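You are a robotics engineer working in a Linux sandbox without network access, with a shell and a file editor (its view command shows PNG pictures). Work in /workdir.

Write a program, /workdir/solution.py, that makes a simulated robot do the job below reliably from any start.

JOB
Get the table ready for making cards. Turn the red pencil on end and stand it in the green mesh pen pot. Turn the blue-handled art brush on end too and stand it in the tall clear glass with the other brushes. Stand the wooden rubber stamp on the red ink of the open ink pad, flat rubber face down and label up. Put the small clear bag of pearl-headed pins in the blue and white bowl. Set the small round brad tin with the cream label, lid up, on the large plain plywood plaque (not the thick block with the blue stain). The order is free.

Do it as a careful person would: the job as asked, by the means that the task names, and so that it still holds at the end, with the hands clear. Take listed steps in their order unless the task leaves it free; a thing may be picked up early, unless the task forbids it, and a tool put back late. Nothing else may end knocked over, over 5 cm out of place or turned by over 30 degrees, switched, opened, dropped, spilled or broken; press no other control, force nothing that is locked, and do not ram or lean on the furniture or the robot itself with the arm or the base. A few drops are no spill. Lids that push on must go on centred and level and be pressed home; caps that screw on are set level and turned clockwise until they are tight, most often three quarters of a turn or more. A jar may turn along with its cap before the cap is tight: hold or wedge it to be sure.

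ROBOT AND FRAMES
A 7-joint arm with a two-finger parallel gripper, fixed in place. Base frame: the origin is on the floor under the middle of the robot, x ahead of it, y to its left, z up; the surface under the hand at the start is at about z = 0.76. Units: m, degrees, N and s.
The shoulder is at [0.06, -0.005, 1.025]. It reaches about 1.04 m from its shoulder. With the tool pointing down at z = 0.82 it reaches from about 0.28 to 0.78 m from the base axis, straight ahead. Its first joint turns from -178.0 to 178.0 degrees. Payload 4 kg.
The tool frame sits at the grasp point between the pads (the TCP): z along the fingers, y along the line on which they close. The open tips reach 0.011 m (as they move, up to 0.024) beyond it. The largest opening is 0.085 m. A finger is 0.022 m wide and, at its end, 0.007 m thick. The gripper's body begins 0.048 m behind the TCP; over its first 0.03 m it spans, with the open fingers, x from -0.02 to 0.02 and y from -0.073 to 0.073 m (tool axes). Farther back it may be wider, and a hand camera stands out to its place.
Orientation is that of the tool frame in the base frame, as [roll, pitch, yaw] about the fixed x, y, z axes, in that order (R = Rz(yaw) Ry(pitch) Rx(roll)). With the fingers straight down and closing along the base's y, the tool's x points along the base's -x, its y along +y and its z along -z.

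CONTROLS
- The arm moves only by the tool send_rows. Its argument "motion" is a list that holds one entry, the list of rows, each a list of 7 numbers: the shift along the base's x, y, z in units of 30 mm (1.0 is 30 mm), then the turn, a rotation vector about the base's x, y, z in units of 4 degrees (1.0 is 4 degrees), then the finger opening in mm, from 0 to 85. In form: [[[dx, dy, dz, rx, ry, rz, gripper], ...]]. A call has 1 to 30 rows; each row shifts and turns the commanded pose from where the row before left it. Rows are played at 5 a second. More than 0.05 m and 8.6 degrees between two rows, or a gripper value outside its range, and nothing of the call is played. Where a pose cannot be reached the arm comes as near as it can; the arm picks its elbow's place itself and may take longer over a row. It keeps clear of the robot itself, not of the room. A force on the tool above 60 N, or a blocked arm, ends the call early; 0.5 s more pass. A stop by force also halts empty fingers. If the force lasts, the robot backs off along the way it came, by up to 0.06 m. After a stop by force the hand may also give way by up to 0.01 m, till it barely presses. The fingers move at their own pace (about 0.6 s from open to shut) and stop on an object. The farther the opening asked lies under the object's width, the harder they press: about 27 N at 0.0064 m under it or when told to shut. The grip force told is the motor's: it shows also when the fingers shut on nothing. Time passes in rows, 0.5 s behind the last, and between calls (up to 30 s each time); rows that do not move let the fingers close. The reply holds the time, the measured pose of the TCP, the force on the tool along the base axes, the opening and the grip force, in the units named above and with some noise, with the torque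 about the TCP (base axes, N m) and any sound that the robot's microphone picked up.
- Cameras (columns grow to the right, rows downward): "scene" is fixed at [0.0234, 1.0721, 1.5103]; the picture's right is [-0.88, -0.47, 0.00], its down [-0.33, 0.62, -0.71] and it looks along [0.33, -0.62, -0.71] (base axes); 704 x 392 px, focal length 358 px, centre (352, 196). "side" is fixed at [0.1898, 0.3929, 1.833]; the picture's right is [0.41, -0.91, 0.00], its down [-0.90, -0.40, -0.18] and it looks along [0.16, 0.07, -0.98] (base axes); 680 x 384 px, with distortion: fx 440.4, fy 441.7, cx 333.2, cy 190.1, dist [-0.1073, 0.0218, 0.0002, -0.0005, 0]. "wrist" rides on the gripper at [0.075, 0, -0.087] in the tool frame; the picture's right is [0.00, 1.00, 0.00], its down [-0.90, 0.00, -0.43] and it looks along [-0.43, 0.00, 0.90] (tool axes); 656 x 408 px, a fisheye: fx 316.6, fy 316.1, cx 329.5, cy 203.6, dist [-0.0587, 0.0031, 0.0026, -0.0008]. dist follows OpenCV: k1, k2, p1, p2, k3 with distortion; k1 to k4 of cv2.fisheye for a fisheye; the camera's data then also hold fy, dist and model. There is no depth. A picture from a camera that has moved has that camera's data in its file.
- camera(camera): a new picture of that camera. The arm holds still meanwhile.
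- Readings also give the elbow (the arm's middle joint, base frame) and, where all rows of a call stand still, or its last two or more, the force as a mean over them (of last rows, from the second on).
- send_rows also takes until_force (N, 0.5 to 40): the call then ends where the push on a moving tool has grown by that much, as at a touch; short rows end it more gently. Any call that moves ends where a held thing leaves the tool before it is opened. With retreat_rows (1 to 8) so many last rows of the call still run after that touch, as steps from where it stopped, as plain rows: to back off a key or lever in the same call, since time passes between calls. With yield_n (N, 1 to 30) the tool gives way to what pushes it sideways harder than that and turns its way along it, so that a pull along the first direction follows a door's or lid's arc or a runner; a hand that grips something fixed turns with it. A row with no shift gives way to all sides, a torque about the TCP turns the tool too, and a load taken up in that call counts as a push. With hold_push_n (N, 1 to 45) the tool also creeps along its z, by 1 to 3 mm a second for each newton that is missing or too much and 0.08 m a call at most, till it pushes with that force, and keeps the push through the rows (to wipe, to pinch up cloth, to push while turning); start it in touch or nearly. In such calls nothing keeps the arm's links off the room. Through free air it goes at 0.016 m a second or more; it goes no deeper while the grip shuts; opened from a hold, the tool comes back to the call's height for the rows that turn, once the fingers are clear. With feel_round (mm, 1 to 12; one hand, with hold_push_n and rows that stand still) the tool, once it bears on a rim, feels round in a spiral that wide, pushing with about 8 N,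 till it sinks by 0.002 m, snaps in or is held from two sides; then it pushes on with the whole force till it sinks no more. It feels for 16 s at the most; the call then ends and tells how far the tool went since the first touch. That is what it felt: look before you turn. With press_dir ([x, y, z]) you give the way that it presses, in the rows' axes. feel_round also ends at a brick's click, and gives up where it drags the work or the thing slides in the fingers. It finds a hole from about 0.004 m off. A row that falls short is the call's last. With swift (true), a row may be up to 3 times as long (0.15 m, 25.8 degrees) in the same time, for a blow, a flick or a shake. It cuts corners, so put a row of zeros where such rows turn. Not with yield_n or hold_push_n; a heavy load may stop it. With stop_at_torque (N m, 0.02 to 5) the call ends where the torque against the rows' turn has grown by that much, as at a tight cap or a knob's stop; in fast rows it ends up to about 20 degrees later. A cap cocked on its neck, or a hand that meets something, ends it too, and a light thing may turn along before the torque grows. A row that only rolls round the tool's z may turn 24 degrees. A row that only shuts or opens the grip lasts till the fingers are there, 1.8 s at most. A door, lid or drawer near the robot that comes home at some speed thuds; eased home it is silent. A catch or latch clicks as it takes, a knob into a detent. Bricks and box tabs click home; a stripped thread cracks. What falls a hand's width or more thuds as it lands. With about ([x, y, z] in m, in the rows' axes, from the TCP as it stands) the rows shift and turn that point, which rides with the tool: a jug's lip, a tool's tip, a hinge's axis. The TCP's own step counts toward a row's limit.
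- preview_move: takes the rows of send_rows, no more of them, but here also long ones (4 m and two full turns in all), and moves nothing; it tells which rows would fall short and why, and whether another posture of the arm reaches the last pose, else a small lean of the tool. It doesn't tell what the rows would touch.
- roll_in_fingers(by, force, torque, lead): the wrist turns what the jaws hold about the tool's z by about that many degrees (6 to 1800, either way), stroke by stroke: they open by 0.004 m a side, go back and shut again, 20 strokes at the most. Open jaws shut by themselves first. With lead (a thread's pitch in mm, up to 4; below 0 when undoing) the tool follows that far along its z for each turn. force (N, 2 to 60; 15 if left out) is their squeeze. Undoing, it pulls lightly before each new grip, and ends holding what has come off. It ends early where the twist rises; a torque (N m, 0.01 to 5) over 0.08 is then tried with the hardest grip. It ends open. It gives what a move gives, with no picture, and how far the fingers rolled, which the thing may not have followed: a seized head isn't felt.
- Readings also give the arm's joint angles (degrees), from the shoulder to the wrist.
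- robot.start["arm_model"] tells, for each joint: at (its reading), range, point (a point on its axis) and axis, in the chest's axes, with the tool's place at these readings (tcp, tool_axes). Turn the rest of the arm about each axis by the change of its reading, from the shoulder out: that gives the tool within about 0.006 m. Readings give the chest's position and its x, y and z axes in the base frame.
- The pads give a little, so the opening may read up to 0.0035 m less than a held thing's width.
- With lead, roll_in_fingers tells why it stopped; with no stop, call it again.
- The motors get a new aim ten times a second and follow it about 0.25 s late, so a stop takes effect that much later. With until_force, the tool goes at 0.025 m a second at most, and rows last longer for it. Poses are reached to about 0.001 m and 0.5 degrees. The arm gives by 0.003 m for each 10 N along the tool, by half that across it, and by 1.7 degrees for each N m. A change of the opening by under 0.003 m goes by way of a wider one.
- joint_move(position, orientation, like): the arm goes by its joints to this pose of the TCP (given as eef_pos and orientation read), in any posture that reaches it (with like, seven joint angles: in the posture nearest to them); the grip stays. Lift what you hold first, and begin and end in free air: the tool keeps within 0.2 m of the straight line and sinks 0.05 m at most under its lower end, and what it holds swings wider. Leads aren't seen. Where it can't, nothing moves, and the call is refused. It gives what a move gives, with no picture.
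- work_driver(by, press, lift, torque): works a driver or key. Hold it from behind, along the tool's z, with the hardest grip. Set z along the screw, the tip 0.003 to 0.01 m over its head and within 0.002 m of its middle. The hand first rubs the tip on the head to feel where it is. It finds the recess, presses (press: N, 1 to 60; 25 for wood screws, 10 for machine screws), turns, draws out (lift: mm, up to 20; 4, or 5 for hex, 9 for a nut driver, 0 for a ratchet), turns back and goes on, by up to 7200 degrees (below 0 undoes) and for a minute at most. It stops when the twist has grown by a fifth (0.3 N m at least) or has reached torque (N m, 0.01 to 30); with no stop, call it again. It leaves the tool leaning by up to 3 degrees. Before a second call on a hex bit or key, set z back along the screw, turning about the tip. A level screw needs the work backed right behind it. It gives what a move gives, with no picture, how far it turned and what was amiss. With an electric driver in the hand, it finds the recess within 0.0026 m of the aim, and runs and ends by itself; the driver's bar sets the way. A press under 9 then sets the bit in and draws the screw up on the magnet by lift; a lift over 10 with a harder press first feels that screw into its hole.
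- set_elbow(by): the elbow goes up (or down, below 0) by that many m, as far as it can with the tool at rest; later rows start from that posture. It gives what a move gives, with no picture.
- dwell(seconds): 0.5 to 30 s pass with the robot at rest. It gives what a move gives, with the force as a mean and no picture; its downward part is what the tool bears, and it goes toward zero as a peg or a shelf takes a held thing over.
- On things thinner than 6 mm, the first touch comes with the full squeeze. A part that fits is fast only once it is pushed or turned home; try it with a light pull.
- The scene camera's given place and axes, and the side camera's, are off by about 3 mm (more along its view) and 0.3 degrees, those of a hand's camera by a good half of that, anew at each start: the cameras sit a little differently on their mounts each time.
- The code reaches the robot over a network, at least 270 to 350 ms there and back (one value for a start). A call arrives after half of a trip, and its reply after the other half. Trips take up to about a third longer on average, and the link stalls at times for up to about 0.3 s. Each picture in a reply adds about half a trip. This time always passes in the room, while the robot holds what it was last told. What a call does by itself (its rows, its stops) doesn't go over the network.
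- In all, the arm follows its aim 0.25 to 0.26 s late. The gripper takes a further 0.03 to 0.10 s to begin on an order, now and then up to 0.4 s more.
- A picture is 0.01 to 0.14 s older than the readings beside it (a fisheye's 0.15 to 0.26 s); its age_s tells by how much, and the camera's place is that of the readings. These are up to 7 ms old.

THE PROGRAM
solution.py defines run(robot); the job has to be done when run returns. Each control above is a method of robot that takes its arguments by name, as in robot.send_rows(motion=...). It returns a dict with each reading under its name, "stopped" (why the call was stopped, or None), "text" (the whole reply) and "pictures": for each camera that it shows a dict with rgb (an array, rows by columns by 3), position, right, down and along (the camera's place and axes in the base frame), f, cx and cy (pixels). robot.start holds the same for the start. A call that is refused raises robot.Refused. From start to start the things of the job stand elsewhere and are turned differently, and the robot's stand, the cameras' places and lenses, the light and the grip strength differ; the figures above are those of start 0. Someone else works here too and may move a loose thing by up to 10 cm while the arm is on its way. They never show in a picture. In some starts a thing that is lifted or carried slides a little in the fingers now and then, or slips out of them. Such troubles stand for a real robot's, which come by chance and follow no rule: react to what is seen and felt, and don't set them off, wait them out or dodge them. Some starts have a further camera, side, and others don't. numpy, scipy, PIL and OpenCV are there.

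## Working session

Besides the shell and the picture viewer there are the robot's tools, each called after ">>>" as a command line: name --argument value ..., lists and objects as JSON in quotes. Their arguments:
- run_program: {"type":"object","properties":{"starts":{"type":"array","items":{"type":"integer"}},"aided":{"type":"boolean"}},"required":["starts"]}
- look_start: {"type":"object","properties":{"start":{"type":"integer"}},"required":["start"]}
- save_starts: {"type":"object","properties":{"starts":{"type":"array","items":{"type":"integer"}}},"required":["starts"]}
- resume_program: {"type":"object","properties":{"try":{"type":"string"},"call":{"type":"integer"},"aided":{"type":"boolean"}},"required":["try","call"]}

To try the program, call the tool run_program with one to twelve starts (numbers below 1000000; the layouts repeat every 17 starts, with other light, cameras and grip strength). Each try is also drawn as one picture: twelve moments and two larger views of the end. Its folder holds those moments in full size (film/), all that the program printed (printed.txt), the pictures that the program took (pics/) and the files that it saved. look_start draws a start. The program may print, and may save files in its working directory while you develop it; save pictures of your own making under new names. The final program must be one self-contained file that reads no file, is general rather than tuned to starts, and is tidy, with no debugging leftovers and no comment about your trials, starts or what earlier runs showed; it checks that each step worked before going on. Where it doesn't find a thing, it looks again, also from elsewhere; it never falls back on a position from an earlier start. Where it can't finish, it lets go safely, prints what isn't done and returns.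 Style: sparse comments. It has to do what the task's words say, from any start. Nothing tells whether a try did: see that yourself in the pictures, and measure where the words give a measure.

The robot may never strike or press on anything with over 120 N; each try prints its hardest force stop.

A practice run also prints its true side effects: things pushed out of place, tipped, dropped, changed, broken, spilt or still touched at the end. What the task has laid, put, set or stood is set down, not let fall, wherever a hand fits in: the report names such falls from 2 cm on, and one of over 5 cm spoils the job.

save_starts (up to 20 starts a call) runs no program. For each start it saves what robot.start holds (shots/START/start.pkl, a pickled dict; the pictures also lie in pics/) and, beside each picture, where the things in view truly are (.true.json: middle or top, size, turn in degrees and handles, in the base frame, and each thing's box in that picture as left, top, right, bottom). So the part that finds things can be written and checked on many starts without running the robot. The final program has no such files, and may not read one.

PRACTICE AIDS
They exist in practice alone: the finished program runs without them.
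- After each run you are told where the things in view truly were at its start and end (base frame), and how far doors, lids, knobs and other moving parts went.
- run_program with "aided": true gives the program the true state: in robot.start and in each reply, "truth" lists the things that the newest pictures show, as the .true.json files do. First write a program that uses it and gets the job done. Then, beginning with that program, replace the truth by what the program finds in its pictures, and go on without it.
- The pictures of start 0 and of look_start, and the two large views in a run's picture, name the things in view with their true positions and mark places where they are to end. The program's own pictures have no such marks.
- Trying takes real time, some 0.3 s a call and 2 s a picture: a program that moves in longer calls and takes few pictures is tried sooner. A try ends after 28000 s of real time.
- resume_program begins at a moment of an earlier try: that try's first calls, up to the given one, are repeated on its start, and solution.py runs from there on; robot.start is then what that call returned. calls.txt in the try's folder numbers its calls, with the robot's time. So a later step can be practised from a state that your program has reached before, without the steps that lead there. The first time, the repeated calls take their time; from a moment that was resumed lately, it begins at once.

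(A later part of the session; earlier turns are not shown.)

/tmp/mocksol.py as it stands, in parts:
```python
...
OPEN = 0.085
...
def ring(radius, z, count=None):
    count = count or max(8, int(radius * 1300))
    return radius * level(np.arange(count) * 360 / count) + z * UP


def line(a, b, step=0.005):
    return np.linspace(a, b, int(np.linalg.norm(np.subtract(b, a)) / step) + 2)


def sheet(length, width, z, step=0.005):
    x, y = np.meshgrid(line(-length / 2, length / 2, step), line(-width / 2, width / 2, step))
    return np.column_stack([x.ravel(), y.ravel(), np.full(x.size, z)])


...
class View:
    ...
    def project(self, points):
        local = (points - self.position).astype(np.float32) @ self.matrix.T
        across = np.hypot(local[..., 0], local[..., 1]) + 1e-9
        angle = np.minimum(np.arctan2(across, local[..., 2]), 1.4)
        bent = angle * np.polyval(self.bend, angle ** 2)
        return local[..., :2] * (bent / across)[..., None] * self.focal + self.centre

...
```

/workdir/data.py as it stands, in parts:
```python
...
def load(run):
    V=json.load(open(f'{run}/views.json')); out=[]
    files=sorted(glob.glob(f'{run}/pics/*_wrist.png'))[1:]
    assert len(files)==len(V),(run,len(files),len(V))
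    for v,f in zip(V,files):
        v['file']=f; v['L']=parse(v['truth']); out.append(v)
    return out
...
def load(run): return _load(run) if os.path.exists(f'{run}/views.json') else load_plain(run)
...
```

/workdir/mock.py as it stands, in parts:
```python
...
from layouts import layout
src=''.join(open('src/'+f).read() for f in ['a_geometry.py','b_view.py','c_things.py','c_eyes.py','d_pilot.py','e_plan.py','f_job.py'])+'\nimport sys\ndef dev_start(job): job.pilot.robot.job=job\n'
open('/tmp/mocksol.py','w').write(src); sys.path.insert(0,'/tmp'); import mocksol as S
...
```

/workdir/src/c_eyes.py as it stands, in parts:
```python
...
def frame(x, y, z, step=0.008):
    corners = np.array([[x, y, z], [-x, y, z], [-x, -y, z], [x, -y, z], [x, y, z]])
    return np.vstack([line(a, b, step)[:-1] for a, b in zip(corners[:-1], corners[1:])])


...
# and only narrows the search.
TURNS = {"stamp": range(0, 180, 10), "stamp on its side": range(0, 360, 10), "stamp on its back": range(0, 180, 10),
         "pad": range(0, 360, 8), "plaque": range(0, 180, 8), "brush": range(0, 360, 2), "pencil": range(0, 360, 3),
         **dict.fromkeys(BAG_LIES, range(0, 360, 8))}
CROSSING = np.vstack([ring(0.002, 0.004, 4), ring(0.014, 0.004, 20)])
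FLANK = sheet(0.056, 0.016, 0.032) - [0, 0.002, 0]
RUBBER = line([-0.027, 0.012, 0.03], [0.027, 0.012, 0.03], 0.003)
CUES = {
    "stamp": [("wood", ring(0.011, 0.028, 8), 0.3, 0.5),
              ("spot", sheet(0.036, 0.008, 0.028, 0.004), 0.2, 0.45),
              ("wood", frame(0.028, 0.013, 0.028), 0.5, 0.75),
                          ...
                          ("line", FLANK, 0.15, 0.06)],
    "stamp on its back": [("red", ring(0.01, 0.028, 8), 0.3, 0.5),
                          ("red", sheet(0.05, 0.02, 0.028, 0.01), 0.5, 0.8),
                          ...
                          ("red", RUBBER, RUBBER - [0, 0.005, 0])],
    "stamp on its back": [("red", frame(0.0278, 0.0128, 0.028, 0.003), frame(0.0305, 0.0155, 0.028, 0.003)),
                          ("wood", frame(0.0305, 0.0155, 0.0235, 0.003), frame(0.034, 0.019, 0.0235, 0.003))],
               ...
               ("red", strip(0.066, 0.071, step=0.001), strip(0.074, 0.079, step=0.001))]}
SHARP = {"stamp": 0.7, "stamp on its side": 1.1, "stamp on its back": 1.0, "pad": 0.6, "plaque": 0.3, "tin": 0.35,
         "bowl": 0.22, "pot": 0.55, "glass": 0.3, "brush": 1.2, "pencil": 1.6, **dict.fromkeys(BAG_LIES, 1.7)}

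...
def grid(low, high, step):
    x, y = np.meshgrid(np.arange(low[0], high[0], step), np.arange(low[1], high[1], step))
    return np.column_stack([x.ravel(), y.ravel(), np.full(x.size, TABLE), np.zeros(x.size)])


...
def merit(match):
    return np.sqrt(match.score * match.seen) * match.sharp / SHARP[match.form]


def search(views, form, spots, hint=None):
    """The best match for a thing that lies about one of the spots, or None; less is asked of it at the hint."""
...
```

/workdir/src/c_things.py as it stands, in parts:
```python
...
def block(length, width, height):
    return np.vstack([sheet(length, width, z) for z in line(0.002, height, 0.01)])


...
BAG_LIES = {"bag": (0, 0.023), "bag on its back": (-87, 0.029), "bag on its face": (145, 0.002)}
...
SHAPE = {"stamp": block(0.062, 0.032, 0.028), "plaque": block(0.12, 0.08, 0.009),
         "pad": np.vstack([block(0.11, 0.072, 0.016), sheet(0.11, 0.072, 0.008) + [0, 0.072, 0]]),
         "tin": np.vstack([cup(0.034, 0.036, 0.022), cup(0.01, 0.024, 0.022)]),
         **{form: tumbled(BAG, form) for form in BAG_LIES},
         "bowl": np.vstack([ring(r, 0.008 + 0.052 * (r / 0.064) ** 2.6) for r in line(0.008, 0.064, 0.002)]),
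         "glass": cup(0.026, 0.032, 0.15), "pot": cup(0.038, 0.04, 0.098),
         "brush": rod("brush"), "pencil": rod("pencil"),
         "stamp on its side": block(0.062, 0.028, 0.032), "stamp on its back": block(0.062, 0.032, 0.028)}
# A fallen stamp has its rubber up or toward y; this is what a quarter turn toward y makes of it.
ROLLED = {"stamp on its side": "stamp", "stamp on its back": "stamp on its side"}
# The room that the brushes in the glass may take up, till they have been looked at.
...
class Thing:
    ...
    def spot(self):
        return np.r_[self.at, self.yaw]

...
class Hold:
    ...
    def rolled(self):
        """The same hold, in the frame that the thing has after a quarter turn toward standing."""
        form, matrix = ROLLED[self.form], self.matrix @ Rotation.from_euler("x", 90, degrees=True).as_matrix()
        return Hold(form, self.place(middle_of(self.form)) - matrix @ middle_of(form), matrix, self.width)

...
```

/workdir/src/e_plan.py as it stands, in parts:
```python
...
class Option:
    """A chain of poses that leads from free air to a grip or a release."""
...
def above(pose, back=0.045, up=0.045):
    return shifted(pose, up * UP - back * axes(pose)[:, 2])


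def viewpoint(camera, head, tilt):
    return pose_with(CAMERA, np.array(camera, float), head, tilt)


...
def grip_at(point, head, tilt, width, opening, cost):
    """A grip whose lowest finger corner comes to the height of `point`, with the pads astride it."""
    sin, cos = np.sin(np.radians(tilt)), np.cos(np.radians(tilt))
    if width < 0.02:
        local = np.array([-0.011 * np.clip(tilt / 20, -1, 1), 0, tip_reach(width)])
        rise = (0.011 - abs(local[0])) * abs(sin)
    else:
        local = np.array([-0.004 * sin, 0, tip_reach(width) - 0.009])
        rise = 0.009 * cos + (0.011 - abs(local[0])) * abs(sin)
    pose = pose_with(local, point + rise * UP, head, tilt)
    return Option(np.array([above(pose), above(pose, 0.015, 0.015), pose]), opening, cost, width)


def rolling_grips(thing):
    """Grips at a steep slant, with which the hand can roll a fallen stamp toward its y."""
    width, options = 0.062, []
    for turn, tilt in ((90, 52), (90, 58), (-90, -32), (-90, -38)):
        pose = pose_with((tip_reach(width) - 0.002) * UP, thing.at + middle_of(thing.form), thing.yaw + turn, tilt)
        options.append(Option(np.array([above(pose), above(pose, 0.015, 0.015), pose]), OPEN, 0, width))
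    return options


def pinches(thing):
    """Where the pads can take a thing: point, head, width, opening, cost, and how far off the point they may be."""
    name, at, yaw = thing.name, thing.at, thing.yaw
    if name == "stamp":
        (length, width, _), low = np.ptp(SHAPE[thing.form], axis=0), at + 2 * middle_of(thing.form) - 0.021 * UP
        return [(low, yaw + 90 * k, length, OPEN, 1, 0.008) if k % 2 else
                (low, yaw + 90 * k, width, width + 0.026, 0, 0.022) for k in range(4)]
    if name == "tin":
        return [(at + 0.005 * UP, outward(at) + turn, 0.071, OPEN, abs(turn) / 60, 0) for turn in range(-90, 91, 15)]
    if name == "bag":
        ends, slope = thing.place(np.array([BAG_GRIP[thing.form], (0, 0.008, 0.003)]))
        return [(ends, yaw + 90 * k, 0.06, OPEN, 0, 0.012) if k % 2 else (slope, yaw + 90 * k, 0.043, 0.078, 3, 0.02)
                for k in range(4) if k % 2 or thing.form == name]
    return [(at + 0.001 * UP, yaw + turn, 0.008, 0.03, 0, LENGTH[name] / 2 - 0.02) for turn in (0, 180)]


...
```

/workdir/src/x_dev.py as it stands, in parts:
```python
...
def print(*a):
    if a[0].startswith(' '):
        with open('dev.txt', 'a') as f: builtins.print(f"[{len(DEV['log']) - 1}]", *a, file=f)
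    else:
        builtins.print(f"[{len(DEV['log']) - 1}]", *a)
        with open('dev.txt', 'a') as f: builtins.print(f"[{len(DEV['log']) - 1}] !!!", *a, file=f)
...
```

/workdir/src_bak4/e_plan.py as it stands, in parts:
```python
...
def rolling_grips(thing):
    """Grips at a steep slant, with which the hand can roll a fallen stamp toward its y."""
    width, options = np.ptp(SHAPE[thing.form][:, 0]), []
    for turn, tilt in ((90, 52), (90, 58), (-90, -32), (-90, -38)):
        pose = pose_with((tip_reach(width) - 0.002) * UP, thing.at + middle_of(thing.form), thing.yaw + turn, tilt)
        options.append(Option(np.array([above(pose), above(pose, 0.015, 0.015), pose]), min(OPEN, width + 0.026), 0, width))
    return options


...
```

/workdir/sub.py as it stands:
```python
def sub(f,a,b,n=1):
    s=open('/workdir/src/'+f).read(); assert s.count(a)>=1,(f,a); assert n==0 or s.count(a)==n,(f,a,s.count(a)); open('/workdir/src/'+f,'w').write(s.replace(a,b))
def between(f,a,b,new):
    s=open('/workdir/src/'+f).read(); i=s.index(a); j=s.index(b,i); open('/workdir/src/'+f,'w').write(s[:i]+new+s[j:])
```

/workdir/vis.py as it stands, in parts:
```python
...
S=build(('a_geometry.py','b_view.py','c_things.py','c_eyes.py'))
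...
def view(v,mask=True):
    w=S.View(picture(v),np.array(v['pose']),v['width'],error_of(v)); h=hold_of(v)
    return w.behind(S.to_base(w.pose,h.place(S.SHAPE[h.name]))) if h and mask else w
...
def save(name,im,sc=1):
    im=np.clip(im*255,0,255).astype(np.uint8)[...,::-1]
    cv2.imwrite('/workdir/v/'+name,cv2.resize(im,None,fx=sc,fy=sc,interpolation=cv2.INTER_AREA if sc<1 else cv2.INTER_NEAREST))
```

View /workdir/runs/025_start331/film.png

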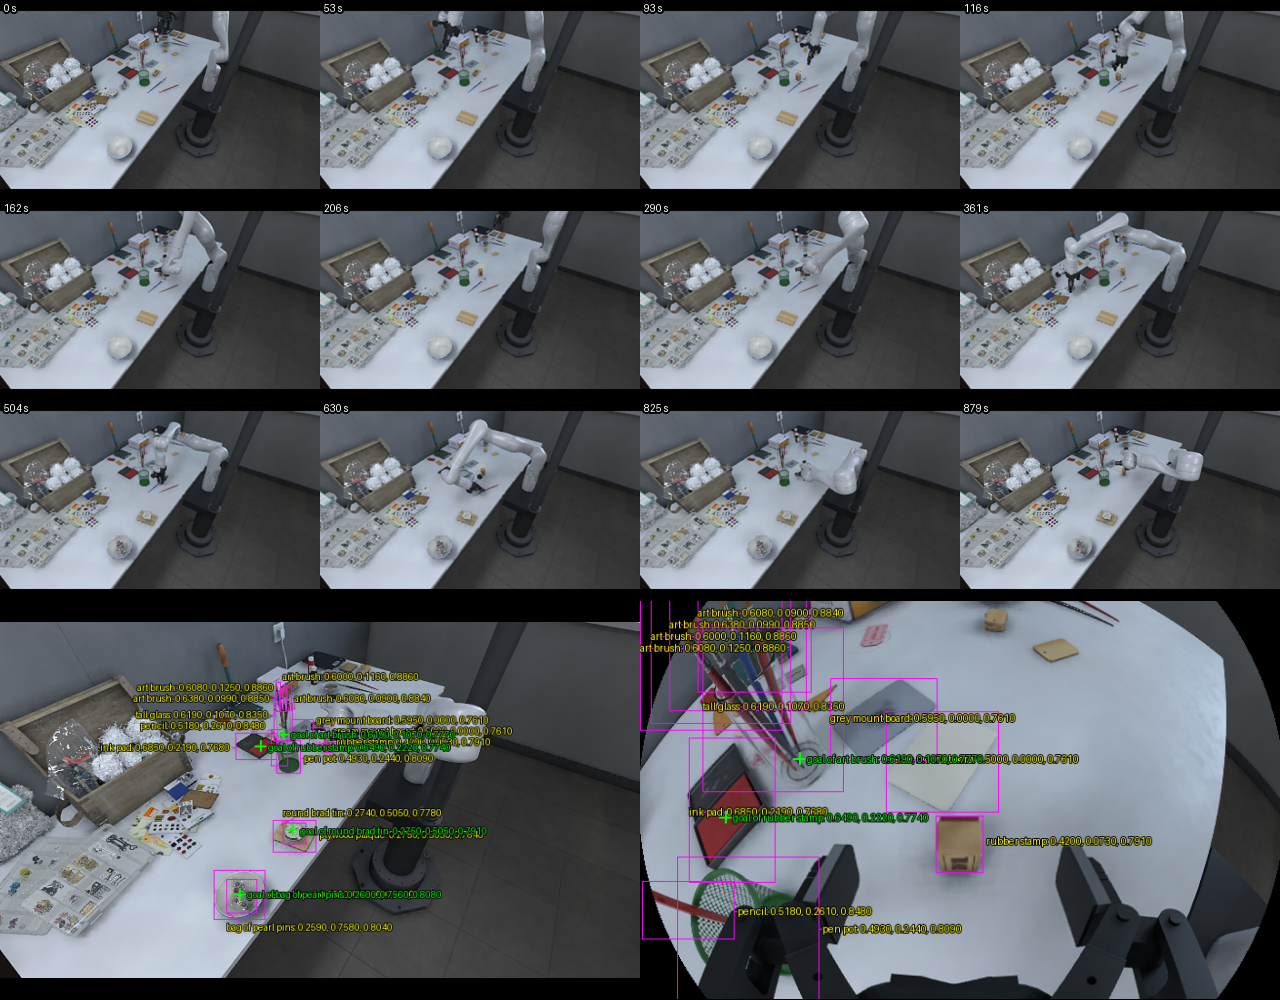

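```bash
cd /workdir; cat mont.py; ls runs/025_start331/pics/*wrist.png | wc -l; python3 - <<'E'
from PIL import Image, ImageDraw
import glob
fs=sorted(glob.glob('runs/025_start331/pics/*wrist.png'))
fs=fs[11:27]
W,H=656,408
im=Image.new('RGB',(4*480,4*300))
for i,f in enumerate(fs):
    a=Image.open(f).convert('RGB').resize((480,300)); ImageDraw.Draw(a).text((5,5),f.split('/')[-1],fill='yellow'); im.paste(a,((i%4)*480,(i//4)*300))
im.save('v/m.png')
E
cat runs/025_start331/pics/049_wrist.json
```

```text
import cv2,numpy as np,sys
# mont.py out cols scale files...
out,cols,sc=sys.argv[1],int(sys.argv[2]),float(sys.argv[3])
ims=[]
for f in sys.argv[4:]:
    im=cv2.imread(f); im=cv2.resize(im,None,fx=sc,fy=sc,interpolation=cv2.INTER_CUBIC if sc>1 else cv2.INTER_AREA)
    cv2.putText(im,'/'.join(f.split('/')[-3::2])[:-4],(5,15),0,0.45,(0,255,255),1); ims.append(im)
H=max(i.shape[0] for i in ims);W=max(i.shape[1] for i in ims)
ims=[cv2.copyMakeBorder(i,0,H-i.shape[0],0,W-i.shape[1],0) for i in ims]
while len(ims)%cols: ims.append(ims[0]*0)
cv2.imwrite(out,np.vstack([np.hstack(ims[i:i+cols]) for i in range(0,len(ims),cols)]))
125
{"position": [0.423, 0.0933, 1.0208], "right": [0.2503, -0.9682, -0.0004], "down": [-0.926, -0.2395, 0.2918], "along": [-0.2827, -0.0727, -0.9565], "f": 316.6, "cx": 329.5, "cy": 203.6, "fy": 316.1, "dist": [-0.0587, 0.0031, 0.0026, -0.0008], "model": "fisheye", "age_s": 0.174}
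```

View /workdir/v/m.png

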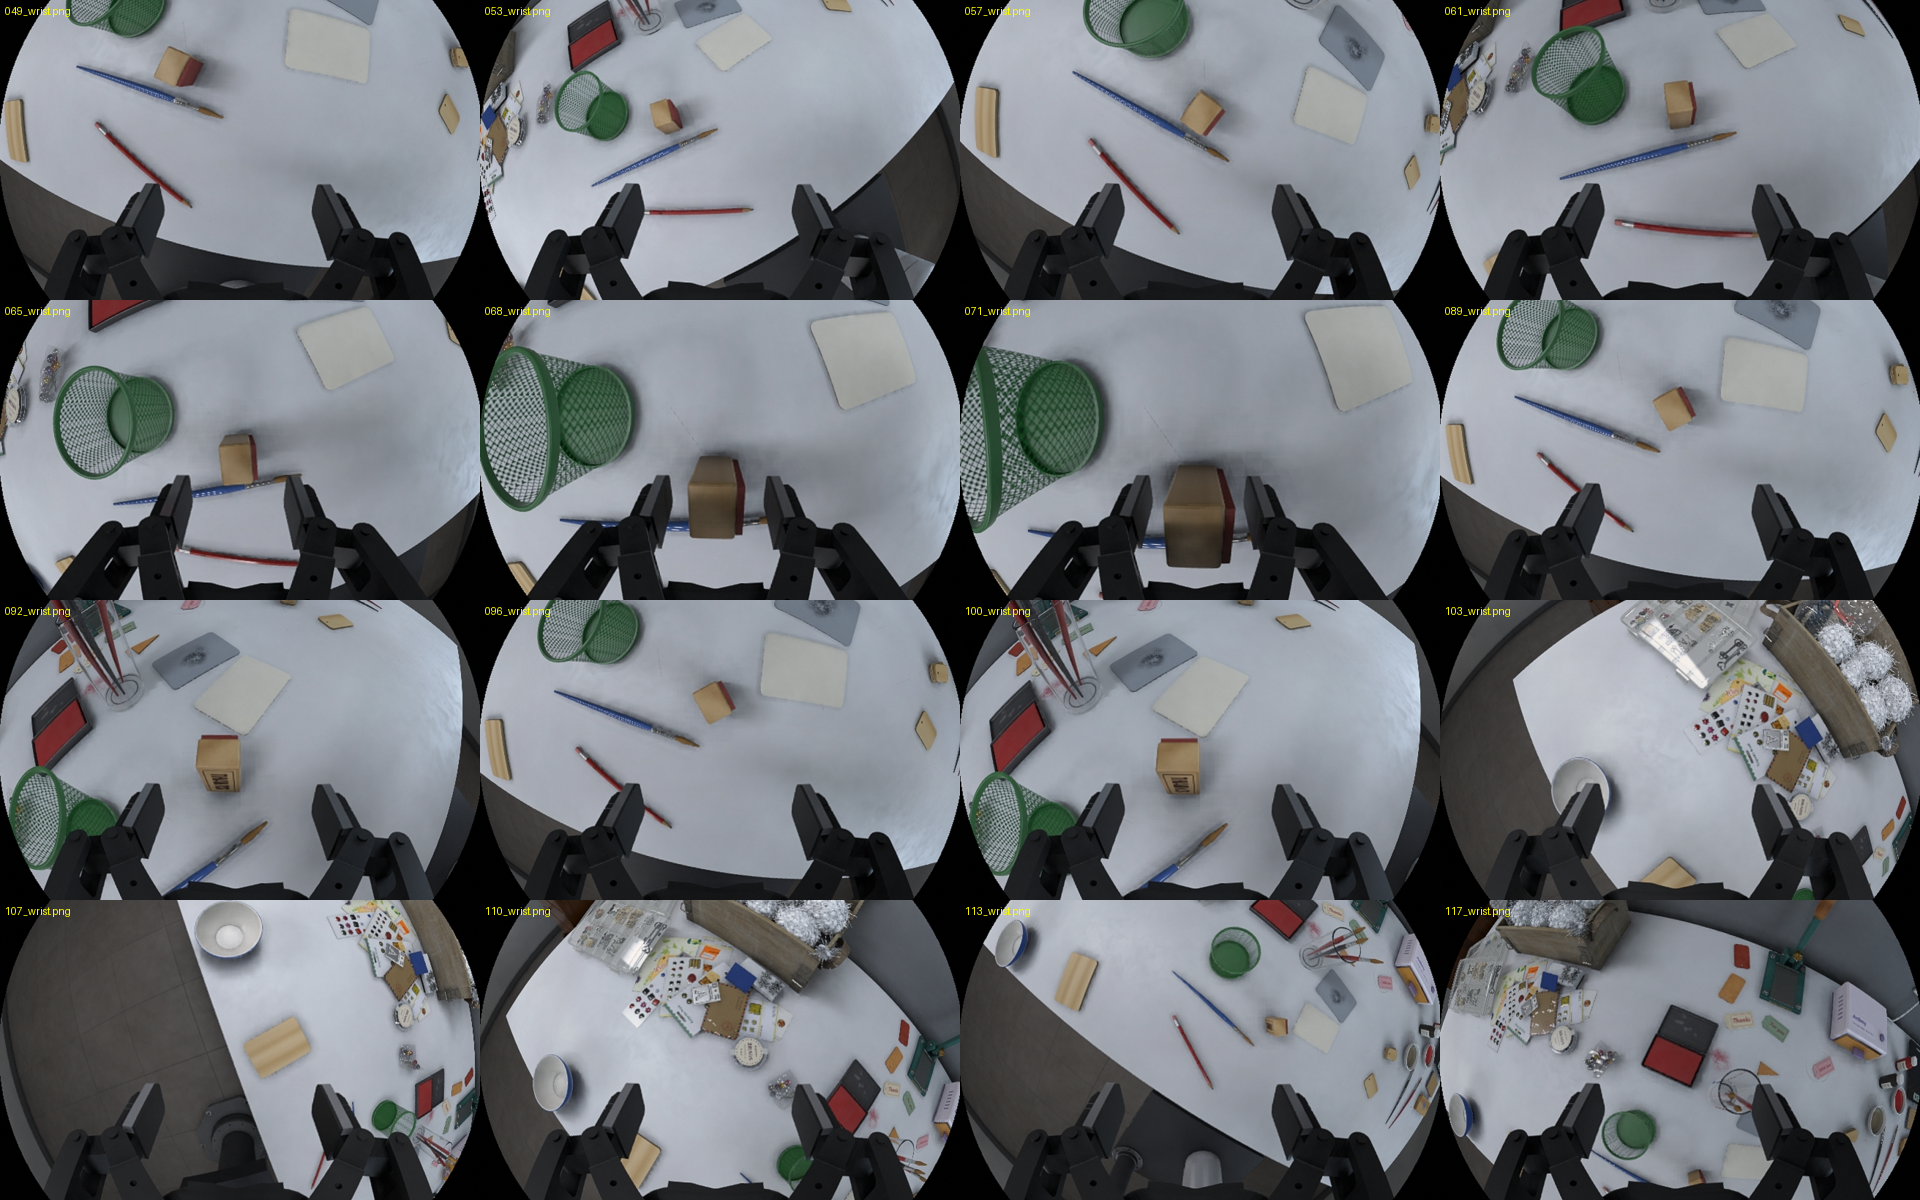

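```bash
cd /workdir; cat src/x_fallen_probe.py; cat data.py; cat vis.py; ls runs | grep -v "^02[2-5]" | tr '\n' ' '; grep -l "on its side" t*.py
```

```text
def run(robot):
    job = Job(robot); dev_start(job); pilot = job.pilot
    job.survey(list(HEIGHT))
    variant = int(round(job.things['tin'].at[0] * 20) + round(job.things['tin'].at[1] * 20)) % 2
    def truth(name):
        return [{k: t[k] for k in ('centre', 'tilt', 'yaw') if k in t} for t in DEV['log'][-1]['truth'] if NAMES.get(t['name']) == name]
    def drop(name, height, tilt):
        job.inspect(name); thing = job.things[name]
        grip = job.best_grip(thing, {})
        if grip is None: raise Trouble('no grip')
        job.take(name, grip)
        others = job.obstacles(name)
        spots = sorted(job.free_spots(thing), key=lambda s: s[0] - 60 * min(.07, others.gaps(s[1].points()).min()))[:60]
        ways = job.rate([w for c, m in spots for w in settings(job.hold, m.at, [m.yaw], c)], name, hold=job.hold)
        way = job.reach(ways)
        pose = way.poses[-1].copy(); pose[2] += height; pose[4] += tilt
        with suppress(FellShort): pilot.move(pose)
        place = job.hold.frame(pilot.pose)[0]
        pilot.fingers(OPEN); job.hold = None; thing.at = np.r_[place[:2], TABLE]; job.eyes.dropped.add(name)
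        job.inspect(name)
        print(name, height, tilt, place.round(3), truth(name), job.things[name].form, job.things[name].spot().round(3))
    for name, list_ in (('bag', ((.12, 25), (.15, -25), (.1, 35), (.15, 30))), ('tin', ((.1, 0), (.18, 10)))):
        for height, tilt in list_:
            try:
                drop(name, height, tilt)
                if job.things[name].form != name: break
            except Trouble as e:
                print(name, e, truth(name)); job.recover()
                if 'not found' in str(e): break
        if name == 'bag' and truth(name): print('settled', job.settle(name), truth(name))
import json,glob,numpy as np,cv2,os
from layouts import NAMES,parse
def load(run):
    V=json.load(open(f'{run}/views.json')); out=[]
    files=sorted(glob.glob(f'{run}/pics/*_wrist.png'))[1:]
    assert len(files)==len(V),(run,len(files),len(V))
    for v,f in zip(V,files):
        v['file']=f; v['L']=parse(v['truth']); out.append(v)
    return out
def picture(v):
    return dict(v['pic'],rgb=cv2.imread(v['file'])[...,::-1].copy())
def load_plain(run):
    """views of a run without views.json; the width is taken as open"""
    from scipy.spatial.transform import Rotation
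    out=[]
    for f in sorted(glob.glob(f'{run}/pics/*_wrist.png'))[1:]:
        c=json.load(open(f[:-3]+'json')); r,d,a=(np.array(c[k]) for k in ('right','down','along'))
        s,k=.4302,.9027; M=np.column_stack([-k*d-s*a,r,-s*d+k*a]); R=Rotation.from_matrix(M); p=np.array(c['position'])-R.apply([.075,0,-.087])
        ro,pi,ya=R.as_euler('xyz',degrees=True)
        out.append(dict(file=f,pic=c,pose=[*p,ya,-pi,(ro-180+180)%360-180],width=.085,hold=None,tag='',truth=[]))
    return out
_load=load
def load(run): return _load(run) if os.path.exists(f'{run}/views.json') else load_plain(run)
GAIN=[float(os.environ.get('GAIN',0))]
def picture(v):
    rgb=cv2.imread(v['file'])[...,::-1].copy()
    if GAIN[0]: rgb=np.clip(rgb*(255*GAIN[0]/np.percentile(rgb.mean(2),80)),0,255).astype(np.uint8)
    return dict(v['pic'],rgb=rgb)
import sys,importlib,glob
from data import *
def build(files=('a_geometry.py','b_view.py','c_things.py')):
    open('/tmp/vsol.py','w').write(''.join(open('/workdir/src/'+f).read() for f in files if os.path.exists('/workdir/src/'+f)))
    sys.path.insert(0,'/tmp'); return importlib.import_module('vsol')
S=build(('a_geometry.py','b_view.py','c_things.py','c_eyes.py'))
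np.set_printoptions(suppress=True,precision=4,linewidth=220)
def hold_of(v):
    h=v.get('hold'); return h and S.Hold(h.get("form",h["name"]),np.array(h['at']),np.array(h['matrix']),0)
import io,contextlib
ERR={}
def error_of(v):
    run=os.path.dirname(os.path.dirname(v['file']))
    if run not in ERR:
        V=[S.View(picture(u),np.array(u['pose']),u['width'],np.zeros(3)) for u in load(run)[:12] if u['width']>.084 and not u.get('hold') and u['pose'][2]>.95][:6]
        with contextlib.redirect_stdout(io.StringIO()): ERR[run]=S.camera_error(V) if len(V)>2 else np.zeros(3)
    return ERR[run]
def view(v,mask=True):
    w=S.View(picture(v),np.array(v['pose']),v['width'],error_of(v)); h=hold_of(v)
    return w.behind(S.to_base(w.pose,h.place(S.SHAPE[h.name]))) if h and mask else w
def runs(): return sorted(glob.glob('/workdir/runs/01[01]_*'))
def grid(ims,cols):
    ims=[i if i.ndim==3 else np.dstack([i]*3) for i in ims]
    while len(ims)%cols: ims.append(ims[0]*0)
    return np.vstack([np.hstack(ims[i:i+cols]) for i in range(0,len(ims),cols)])
def save(name,im,sc=1):
    im=np.clip(im*255,0,255).astype(np.uint8)[...,::-1]
    cv2.imwrite('/workdir/v/'+name,cv2.resize(im,None,fx=sc,fy=sc,interpolation=cv2.INTER_AREA if sc<1 else cv2.INTER_NEAREST))
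002_start0 003_start3 004_start0 005_start0 006_start15 006_start3 007_start1 007_start2 008_start1 009_start1 010_start1 010_start20 010_start38 010_start56 011_start102 011_start108 011_start109 011_start110 011_start111 011_start112 011_start113 011_start114 011_start115 011_start116 011_start117 011_start118 012_start204 012_start207 012_start219 013_start221 013_start225 013_start229 013_start232 013_start236 013_start237 014_start257 014_start261 014_start262 014_start264 014_start265 014_start267 014_start268 014_start269 015_start37 015_start41 015_start42 015_start43 016_start36 016_start39 016_start45 017_start53 017_start57 017_start62 017_start66 018_start306 018_start307 018_start308 018_start309 018_start310 018_start311 
```

```bash
cd /workdir; export OMP_NUM_THREADS=1 OPENBLAS_NUM_THREADS=1; cp -r src src_bak7; python3 - <<'E'
from sub import *
sub('c_things.py','''         "stamp on its side": block(0.062, 0.028, 0.032), "stamp on its back": block(0.062, 0.032, 0.028)}''',
'''         "stamp on its side": block(0.062, 0.028, 0.032), "stamp on its back": block(0.062, 0.032, 0.028),
         "stamp on its end": block(0.032, 0.028, 0.062)}''')
sub('c_things.py','''ROLLED = {"stamp on its side": "stamp", "stamp on its back": "stamp on its side"}''',
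'''ROLLED = {"stamp on its side": "stamp", "stamp on its end": "stamp", "stamp on its back": "stamp on its side"}''')
sub('c_things.py','''        form, matrix = ROLLED[self.form], self.matrix @ Rotation.from_euler("x", 90, degrees=True).as_matrix()
''','''        form, turns = ROLLED[self.form], [90, 90 * (self.form == "stamp on its end")]
        matrix = self.matrix @ Rotation.from_euler("XZ", turns, degrees=True).as_matrix()
''')
sub('c_eyes.py','''TURNS = {"stamp": range(0, 180, 10), "stamp on its side": range(0, 360, 10), "stamp on its back": range(0, 180, 10),
         "pad": range(0, 360, 8), "plaque": range(0, 180, 8), "brush": range(0, 360, 2), "pencil": range(0, 360, 3),
         **dict.fromkeys(BAG_LIES, range(0, 360, 8))}''',
'''TURNS = {"stamp": range(0, 180, 10), "stamp on its side": range(0, 360, 10), "stamp on its back": range(0, 180, 10),
         "stamp on its end": range(0, 360, 10), "pad": range(0, 360, 8), "plaque": range(0, 180, 8),
         "brush": range(0, 360, 2), "pencil": range(0, 360, 3), **dict.fromkeys(BAG_LIES, range(0, 360, 8))}''')
sub('c_eyes.py','''RUBBER = line([-0.027, 0.012, 0.03], [0.027, 0.012, 0.03], 0.003)
''','''RUBBER = line([-0.027, 0.012, 0.03], [0.027, 0.012, 0.03], 0.003)
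BUTT = sheet(0.026, 0.016, 0.062) - [0, 0.002, 0]
RUBBER_END = line([-0.012, 0.012, 0.06], [0.012, 0.012, 0.06], 0.002)
''')
sub('c_eyes.py','''    "stamp on its back": [("red", ring(0.01, 0.028, 8), 0.3, 0.5),''',
'''    "stamp on its end": [("wood", ring(0.006, 0.062, 8), 0.3, 0.5),
                         ("wood", BUTT, 0.6, 0.85),
                         ("red", RUBBER_END, 0.15, 0.45),
                         ("wood", frame(0.028, 0.026, 0.062), 0.55, 0.3),
                         ("line", BUTT, 0.15, 0.06)],
    "stamp on its back": [("red", ring(0.01, 0.028, 8), 0.3, 0.5),''')
sub('c_eyes.py','''    "stamp on its back": [("red", frame(0.0278''',
'''    "stamp on its end": [("wood", frame(0.0148, 0.0105, 0.062, 0.002) - [0, 0.0022, 0],
                          frame(0.0173, 0.013, 0.062, 0.002) - [0, 0.0022, 0]),
                         ("red", RUBBER_END, RUBBER_END - [0, 0.005, 0])],
    "stamp on its back": [("red", frame(0.0278''')
sub('c_eyes.py','''SHARP = {"stamp": 0.7, "stamp on its side": 1.1, "stamp on its back": 1.0, "pad": 0.6, "plaque": 0.3, "tin": 0.35,
         "bowl": 0.22, "pot": 0.55, "glass": 0.3, "brush": 1.2, "pencil": 1.6, **dict.fromkeys(BAG_LIES, 1.7)}''',
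'''SHARP = {"stamp": 0.7, "stamp on its side": 1.1, "stamp on its end": 1.0, "stamp on its back": 1.0, "pad": 0.6,
         "plaque": 0.3, "tin": 0.35, "bowl": 0.22, "pot": 0.55, "glass": 0.3, "brush": 1.2, "pencil": 1.6,
         **dict.fromkeys(BAG_LIES, 1.7)}''')
sub('e_plan.py','''    width, options = 0.062, []
''','''    width, options = np.ptp(SHAPE[thing.form][:, 0]), []
''')
sub('e_plan.py','''        options.append(Option(np.array([above(pose), above(pose, 0.015, 0.015), pose]), OPEN, 0, width))
''','''        options.append(Option(approach(pose), min(OPEN, width + 0.026), 0, width))
''')
sub('e_plan.py','''    return Option(np.array([above(pose), above(pose, 0.015, 0.015), pose]), opening, cost, width)''',
'''    return Option(approach(pose), opening, cost, width)''')
sub('e_plan.py','''def viewpoint(camera''','''def approach(pose):
    return np.array([above(pose), above(pose, 0.015, 0.015), pose])


def viewpoint(camera''')
sub('e_plan.py','''        return [(low, yaw + 90 * k, length, OPEN, 1, 0.008) if k % 2 else
                (low, yaw + 90 * k, width, width + 0.026, 0, 0.022) for k in range(4)]''',
'''        return [(low, yaw + 90 * k, length, min(OPEN, length + 0.026), 1, 0.008) if k % 2 else
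                (low, yaw + 90 * k, width, width + 0.026, 0, length / 2 - 0.009) for k in range(4)]''')
E
cat > t60.py <<'E'
from vis import *
run=sys.argv[1]
V=load(run)
forms=[f for f in S.SHAPE if f.startswith('stamp')]
c=np.array([.43,.1,.76])
for i,v in enumerate(V):
    if i<10: continue
    w=view(v)
    d=np.linalg.norm(w.position-c)
    px=w.project(c[None]+[0,0,.04])[0]
    if d>.45 or not(30<px[0]<620 and 20<px[1]<390): continue
    out=[]
    for f in forms:
        m=S.search([w],f,S.grid(c-.12,c+.12,.003))
        if m: out.append(f"{f[9:] or 'UP'} {m.spot()[[0,1,3]].round(3).tolist()} sc{m.score:.2f} sn{m.seen:.2f} sh{m.sharp:.2f} M{S.merit(m):.2f}")
    print(os.path.basename(v['file'])[:3],round(d,2),' | '.join(out))
E
python3 t60.py runs/025_start331 | cut -c1-200
```

```text
049 0.26 its end [0.425, 0.153, 166.766] sc1.00 sn1.00 sh1.99 M1.99
053 0.35 its side [0.422, 0.156, 175.39] sc0.66 sn1.00 sh1.05 M0.78 | its end [0.424, 0.153, 168.269] sc1.00 sn1.00 sh1.79 M1.79
057 0.27 its end [0.425, 0.155, 167.15] sc1.00 sn1.00 sh1.98 M1.98
061 0.29 its side [0.423, 0.152, 162.527] sc0.98 sn1.00 sh1.12 M1.01 | its end [0.423, 0.154, 165.958] sc1.00 sn1.00 sh1.81 M1.81
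065 0.24 its end [0.425, 0.154, 166.113] sc1.00 sn1.00 sh1.93 M1.93
068 0.18 its side [0.421, 0.154, 168.821] sc1.00 sn1.00 sh1.29 M1.17 | its end [0.426, 0.154, 166.227] sc1.00 sn1.00 sh1.80 M1.80
071 0.15 its side [0.416, 0.153, 173.2] sc1.00 sn1.00 sh1.32 M1.20 | its end [0.426, 0.153, 167.036] sc1.00 sn1.00 sh1.49 M1.49
089 0.26 its end [0.44, 0.097, 222.54] sc1.00 sn1.00 sh1.99 M1.99
092 0.22 its end [0.438, 0.096, 223.618] sc1.00 sn1.00 sh1.74 M1.74
096 0.26 its end [0.44, 0.096, 221.886] sc1.00 sn1.00 sh1.99 M1.99
100 0.22 its end [0.438, 0.096, 223.291] sc1.00 sn1.00 sh1.73 M1.73
144 0.27 its end [0.44, 0.096, 221.886] sc1.00 sn1.00 sh1.99 M1.99
148 0.22 its end [0.438, 0.097, 222.213] sc1.00 sn1.00 sh1.75 M1.75
151 0.17 its side [0.445, 0.08, 221.853] sc0.31 sn1.00 sh1.02 M0.52 | its end [0.438, 0.097, 223.532] sc1.00 sn1.00 sh1.77 M1.77
153 0.14 its side [0.448, 0.081, 222.358] sc0.37 sn1.00 sh1.08 M0.60 | its end [0.438, 0.096, 223.618] sc1.00 sn0.94 sh1.76 M1.71
160 0.26 its end [0.431, 0.086, 222.964] sc1.00 sn1.00 sh1.97 M1.97
164 0.34 its end [0.429, 0.085, 222.041] sc1.00 sn1.00 sh1.70 M1.70
167 0.34 its side [0.436, 0.094, 223.874] sc0.67 sn1.00 sh1.13 M0.84 | its end [0.429, 0.085, 222.156] sc1.00 sn1.00 sh1.80 M1.80
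171 0.22 its end [0.429, 0.085, 222.041] sc1.00 sn1.00 sh1.74 M1.74
174 0.17 its end [0.429, 0.085, 221.107] sc1.00 sn1.00 sh1.77 M1.77
176 0.15 its side [0.435, 0.068, 221.516] sc0.35 sn1.00 sh1.06 M0.57 | its end [0.429, 0.085, 222.368] sc1.00 sn1.00 sh1.79 M1.79
183 0.26 its end [0.428, 0.082, 223.658] sc1.00 sn1.00 sh1.99 M1.99
186 0.22 its end [0.426, 0.081, 223.618] sc1.00 sn1.00 sh1.75 M1.75
190 0.17 its side [0.431, 0.062, 223.599] sc0.30 sn1.00 sh1.02 M0.51 | its end [0.426, 0.081, 222.809] sc1.00 sn1.00 sh1.77 M1.77
192 0.14 its side [0.445, 0.076, 222.42] sc0.35 sn1.00 sh1.06 M0.57 | its end [0.426, 0.082, 222.809] sc1.00 sn1.00 sh1.78 M1.78
281 0.32 its end [0.426, 0.082, 221.915] sc1.00 sn1.00 sh1.41 M1.41
284 0.26 
287 0.21 
307 0.38 UP [0.417, 0.086, 112.464] sc1.00 sn0.59 sh0.84 M0.93
310 0.41 UP [0.42, 0.086, 132.299] sc1.00 sn1.00 sh1.15 M1.64
313 0.36 UP [0.433, 0.067, 123.923] sc1.00 sn1.00 sh1.09 M1.56
317 0.35 UP [0.421, 0.083, 124.416] sc1.00 sn1.00 sh1.16 M1.65
332 0.4 its end [0.426, 0.08, 221.886] sc1.00 sn1.00 sh1.73 M1.73
335 0.37 its end [0.427, 0.08, 222.041] sc1.00 sn1.00 sh1.55 M1.55
345 0.34 UP [0.427, 0.078, 132.9] sc0.70 sn1.00 sh0.94 M1.12 | its end [0.426, 0.081, 222.425] sc1.00 sn1.00 sh1.13 M1.13
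348 0.3 UP [0.418, 0.082, 110.0] sc0.87 sn1.00 sh0.85 M1.13
351 0.25 UP [0.42, 0.081, 113.613] sc1.00 sn1.00 sh0.94 M1.34
355 0.24 UP [0.414, 0.092, 118.54] sc0.97 sn1.00 sh1.04 M1.46
380 0.37 
383 0.37 
395 0.26 its end [0.427, 0.08, 223.348] sc1.00 sn1.00 sh2.00 M2.00
399 0.22 UP [0.422, 0.082, 128.193] sc0.34 sn1.00 sh0.64 M0.53 | its end [0.425, 0.08, 221.347] sc1.00 sn1.00 sh1.75 M1.75
402 0.26 its end [0.426, 0.08, 222.041] sc1.00 sn1.00 sh2.00 M2.00
405 0.22 UP [0.422, 0.083, 129.343] sc0.32 sn1.00 sh0.66 M0.53 | its end [0.425, 0.08, 222.041] sc1.00 sn1.00 sh1.75 M1.75
408 0.26 its end [0.426, 0.08, 222.54] sc1.00 sn1.00 sh1.99 M1.99
411 0.22 UP [0.423, 0.083, 129.69] sc0.44 sn1.00 sh0.66 M0.63 | its end [0.425, 0.08, 222.156] sc1.00 sn1.00 sh1.74 M1.74
458 0.26 its end [0.426, 0.08, 222.85] sc1.00 sn1.00 sh1.99 M1.99
461 0.22 its end [0.425, 0.08, 222.54] sc1.00 sn1.00 sh1.74 M1.74
464 0.17 its end [0.424, 0.081, 221.886] sc1.00 sn1.00 sh1.77 M1.77
466 0.14 its side [0.431, 0.061, 223.032] sc0.36 sn1.00 sh1.06 M0.58 | its end [0.425, 0.081, 222.041] sc1.00 sn1.00 sh1.78 M1.78
473 0.26 its end [0.426, 0.079, 221.233] sc1.00 sn1.00 sh1.98 M1.98
476 0.22 UP [0.421, 0.082, 130.0] sc0.32 sn1.00 sh0.65 M0.53 | its end [0.424, 0.079, 221.886] sc1.00 sn1.00 sh1.74 M1.74
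479 0.17 its end [0.424, 0.08, 221.233] sc1.00 sn1.00 sh1.77 M1.77
481 0.15 its side [0.431, 0.061, 222.527] sc0.36 sn1.00 sh1.07 M0.59 | its end [0.424, 0.08, 221.233] sc1.00 sn1.00 sh1.78 M1.78
487 0.26 its end [0.423, 0.076, 221.915] sc1.00 sn1.00 sh1.99 M1.99
490 0.22 UP [0.418, 0.078, 126.879] sc0.35 sn1.00 sh0.62 M0.52 | its end [0.421, 0.076, 221.078] sc1.00 sn1.00 sh1.75 M1.75
493 0.17 its end [0.421, 0.076, 221.462] sc1.00 sn1.00 sh1.77 M1.77
496 0.15 its side [0.426, 0.057, 221.179] sc0.35 sn1.00 sh1.06 M0.57 | its end [0.421, 0.076, 220.923] sc1.00 sn1.00 sh1.78 M1.78
```

```bash
cd /workdir; export OMP_NUM_THREADS=1 OPENBLAS_NUM_THREADS=1; cat layouts.py | head -40; cat > t61.py <<'E'
from vis import *
forms=[f for f in S.SHAPE if f.startswith('stamp')]
from collections import Counter
C=Counter()
for run in sorted(glob.glob(sys.argv[1])):
    V=load(run)
    for i,v in enumerate(V):
        t=[t for t in v['truth'] if t['name']=='rubber stamp' and 'centre' in t]
        if not t or (v['hold'] and v['hold']['name']=='stamp'): continue
        t=t[0]; c=np.array(t['centre']); 
        if c[2]>.78 : continue
        if t['tilt']<10 and i%3: continue
        w=view(v); d=np.linalg.norm(w.position-c); px=w.project(c[None])[0]
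        if d>.36 or d<.2 or not(130<px[0]<520 and 20<px[1]<300): continue
        out={}
        for f in forms:
            m=S.search([w],f,S.grid(c-.06,c+.06,.003))
            if m: out[f[9:] or 'UP']=round(float(S.merit(m)),2)
        best=max(out,key=out.get) if out else None
        C[round(t['tilt']/90),best]+=1
        if t['tilt']>10 or 'its end' in out: print(run[-8:],i,round(d,2),round(t['tilt']),best,out)
print(C)
E
python3 t61.py 'runs/01[4-7]*' | tail -120
```

```text
import pickle,json,glob,numpy as np
NAMES = {"rubber stamp": "stamp", "ink pad": "pad", "round brad tin": "tin", "plywood plaque": "plaque", "bag of pearl pins": "bag",
         "cereal bowl": "bowl", "art brush": "brush", "tall glass": "glass", "pencil": "pencil", "pen pot": "pot"}
def parse(things,L=None):
    L={} if L is None else L
    for t in things:
        n=NAMES.get(t['name'])
        if not n or (n=='pad' and 'top' not in t): continue
        c=t.get('centre',t.get('top'))
        if n=='brush' and t['tilt']>60 and c[2]>.85: continue
        L[n]=(c[0],c[1],t['yaw'],c[2],t.get('tilt',0))
    return L
def layout(s):
    L={}
    for f in glob.glob(f'/workdir/shots/{s%17}/pics/*.true.json'): parse(json.load(open(f))['things'],L)
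    return L
if __name__=='__main__':
    A=[layout(s) for s in range(17)]
    for n in NAMES.values():
        P=np.array([[L[n][0]-L['tin'][0]+.606,L[n][1]-L['tin'][1]+.572] for L in A]); Q=np.array([L[n][:2] for L in A])
        r=np.hypot(Q[:,0]-.06,Q[:,1])
        print(n,P.min(0).round(2),P.max(0).round(2),'r',r.min().round(2),r.max().round(2))
start265 14 0.25 90 its side {'its side': 1.72, 'its end': 1.51}
start265 15 0.3 90 its side {'its side': 1.66, 'its end': 1.5}
start265 16 0.28 90 its end {'its side': 1.25, 'its end': 1.33}
start265 29 0.25 90 its side {'its side': 1.73, 'its end': 1.51}
start265 30 0.3 90 its side {'its side': 1.66, 'its end': 1.5}
start265 31 0.28 90 its end {'its side': 1.25, 'its end': 1.33}
start265 44 0.25 90 its side {'its side': 1.72, 'its end': 1.51}
start265 45 0.3 90 its side {'its side': 1.66, 'its end': 1.5}
start265 46 0.28 90 its end {'its side': 1.23, 'its end': 1.34}
start265 59 0.25 90 its side {'its side': 1.72, 'its end': 1.51}
start265 60 0.3 90 its side {'its side': 1.66, 'its end': 1.5}
start265 61 0.28 90 its end {'its side': 1.22, 'its end': 1.36}
start265 74 0.25 90 its side {'its side': 1.73, 'its end': 1.51}
start265 75 0.3 90 its side {'its side': 1.66, 'its end': 1.5}
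start265 76 0.28 90 its end {'its side': 1.25, 'its end': 1.35}
start265 148 0.25 90 its side {'its side': 1.74, 'its end': 1.51}
start265 149 0.3 90 its side {'its side': 1.66, 'its end': 1.5}
start265 150 0.28 90 its end {'its side': 1.23, 'its end': 1.33}
start265 163 0.25 90 its side {'its side': 1.73, 'its end': 1.51}
start265 164 0.3 90 its side {'its side': 1.67, 'its end': 1.5}
start265 165 0.28 90 its end {'its side': 1.25, 'its end': 1.35}
start265 178 0.25 90 its side {'its side': 1.74, 'its end': 1.51}
start265 179 0.3 90 its side {'its side': 1.66, 'its end': 1.5}
start265 180 0.28 90 its end {'its side': 1.22, 'its end': 1.3}
start265 193 0.25 90 its side {'its side': 1.74, 'its end': 1.51}
start265 194 0.3 90 its side {'its side': 1.67, 'its end': 1.5}
start265 195 0.28 90 its end {'its side': 1.22, 'its end': 1.34}
start265 208 0.25 90 its side {'its side': 1.72, 'its end': 1.51}
start265 209 0.3 90 its side {'its side': 1.66, 'its end': 1.5}
start265 210 0.28 90 its end {'its side': 1.24, 'its end': 1.35}
start265 223 0.25 90 its side {'its side': 1.73, 'its end': 1.51}
start265 224 0.3 90 its side {'its side': 1.66, 'its end': 1.51}
start265 225 0.28 90 its end {'its side': 1.23, 'its end': 1.34}
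_start39 13 0.25 90 its side {'its side': 1.73, 'its end': 1.49}
_start39 14 0.25 90 its side {'its side': 1.73, 'its end': 1.49}
_start39 15 0.21 90 its side {'its side': 1.71, 'its end': 1.51}
_start39 18 0.25 180 None {}
_start39 19 0.26 180 its back {'its back': 0.95}
_start39 20 0.25 180 its back {'its back': 0.71}
_start39 21 0.25 180 None {}
_start39 22 0.21 180 its back {'its back': 0.81}
_start45 13 0.25 90 its side {'its side': 1.76, 'its end': 1.5}
_start45 14 0.24 90 its side {'its side': 1.77, 'its end': 1.5}
_start45 15 0.22 90 its side {'its side': 1.79, 'its end': 1.5}
_start45 21 0.26 90 its end {'its side': 1.4, 'its end': 1.54}
_start45 22 0.25 90 its side {'its side': 1.76, 'its end': 1.5}
_start45 23 0.25 90 its side {'its side': 1.77, 'its end': 1.5}
_start45 24 0.21 90 its end {'its side': 1.49, 'its end': 1.61}
Counter({(1, 'its side'): 30, (0, 'UP'): 24, (1, 'its end'): 13, (2, 'its back'): 3, (2, None): 2})
```

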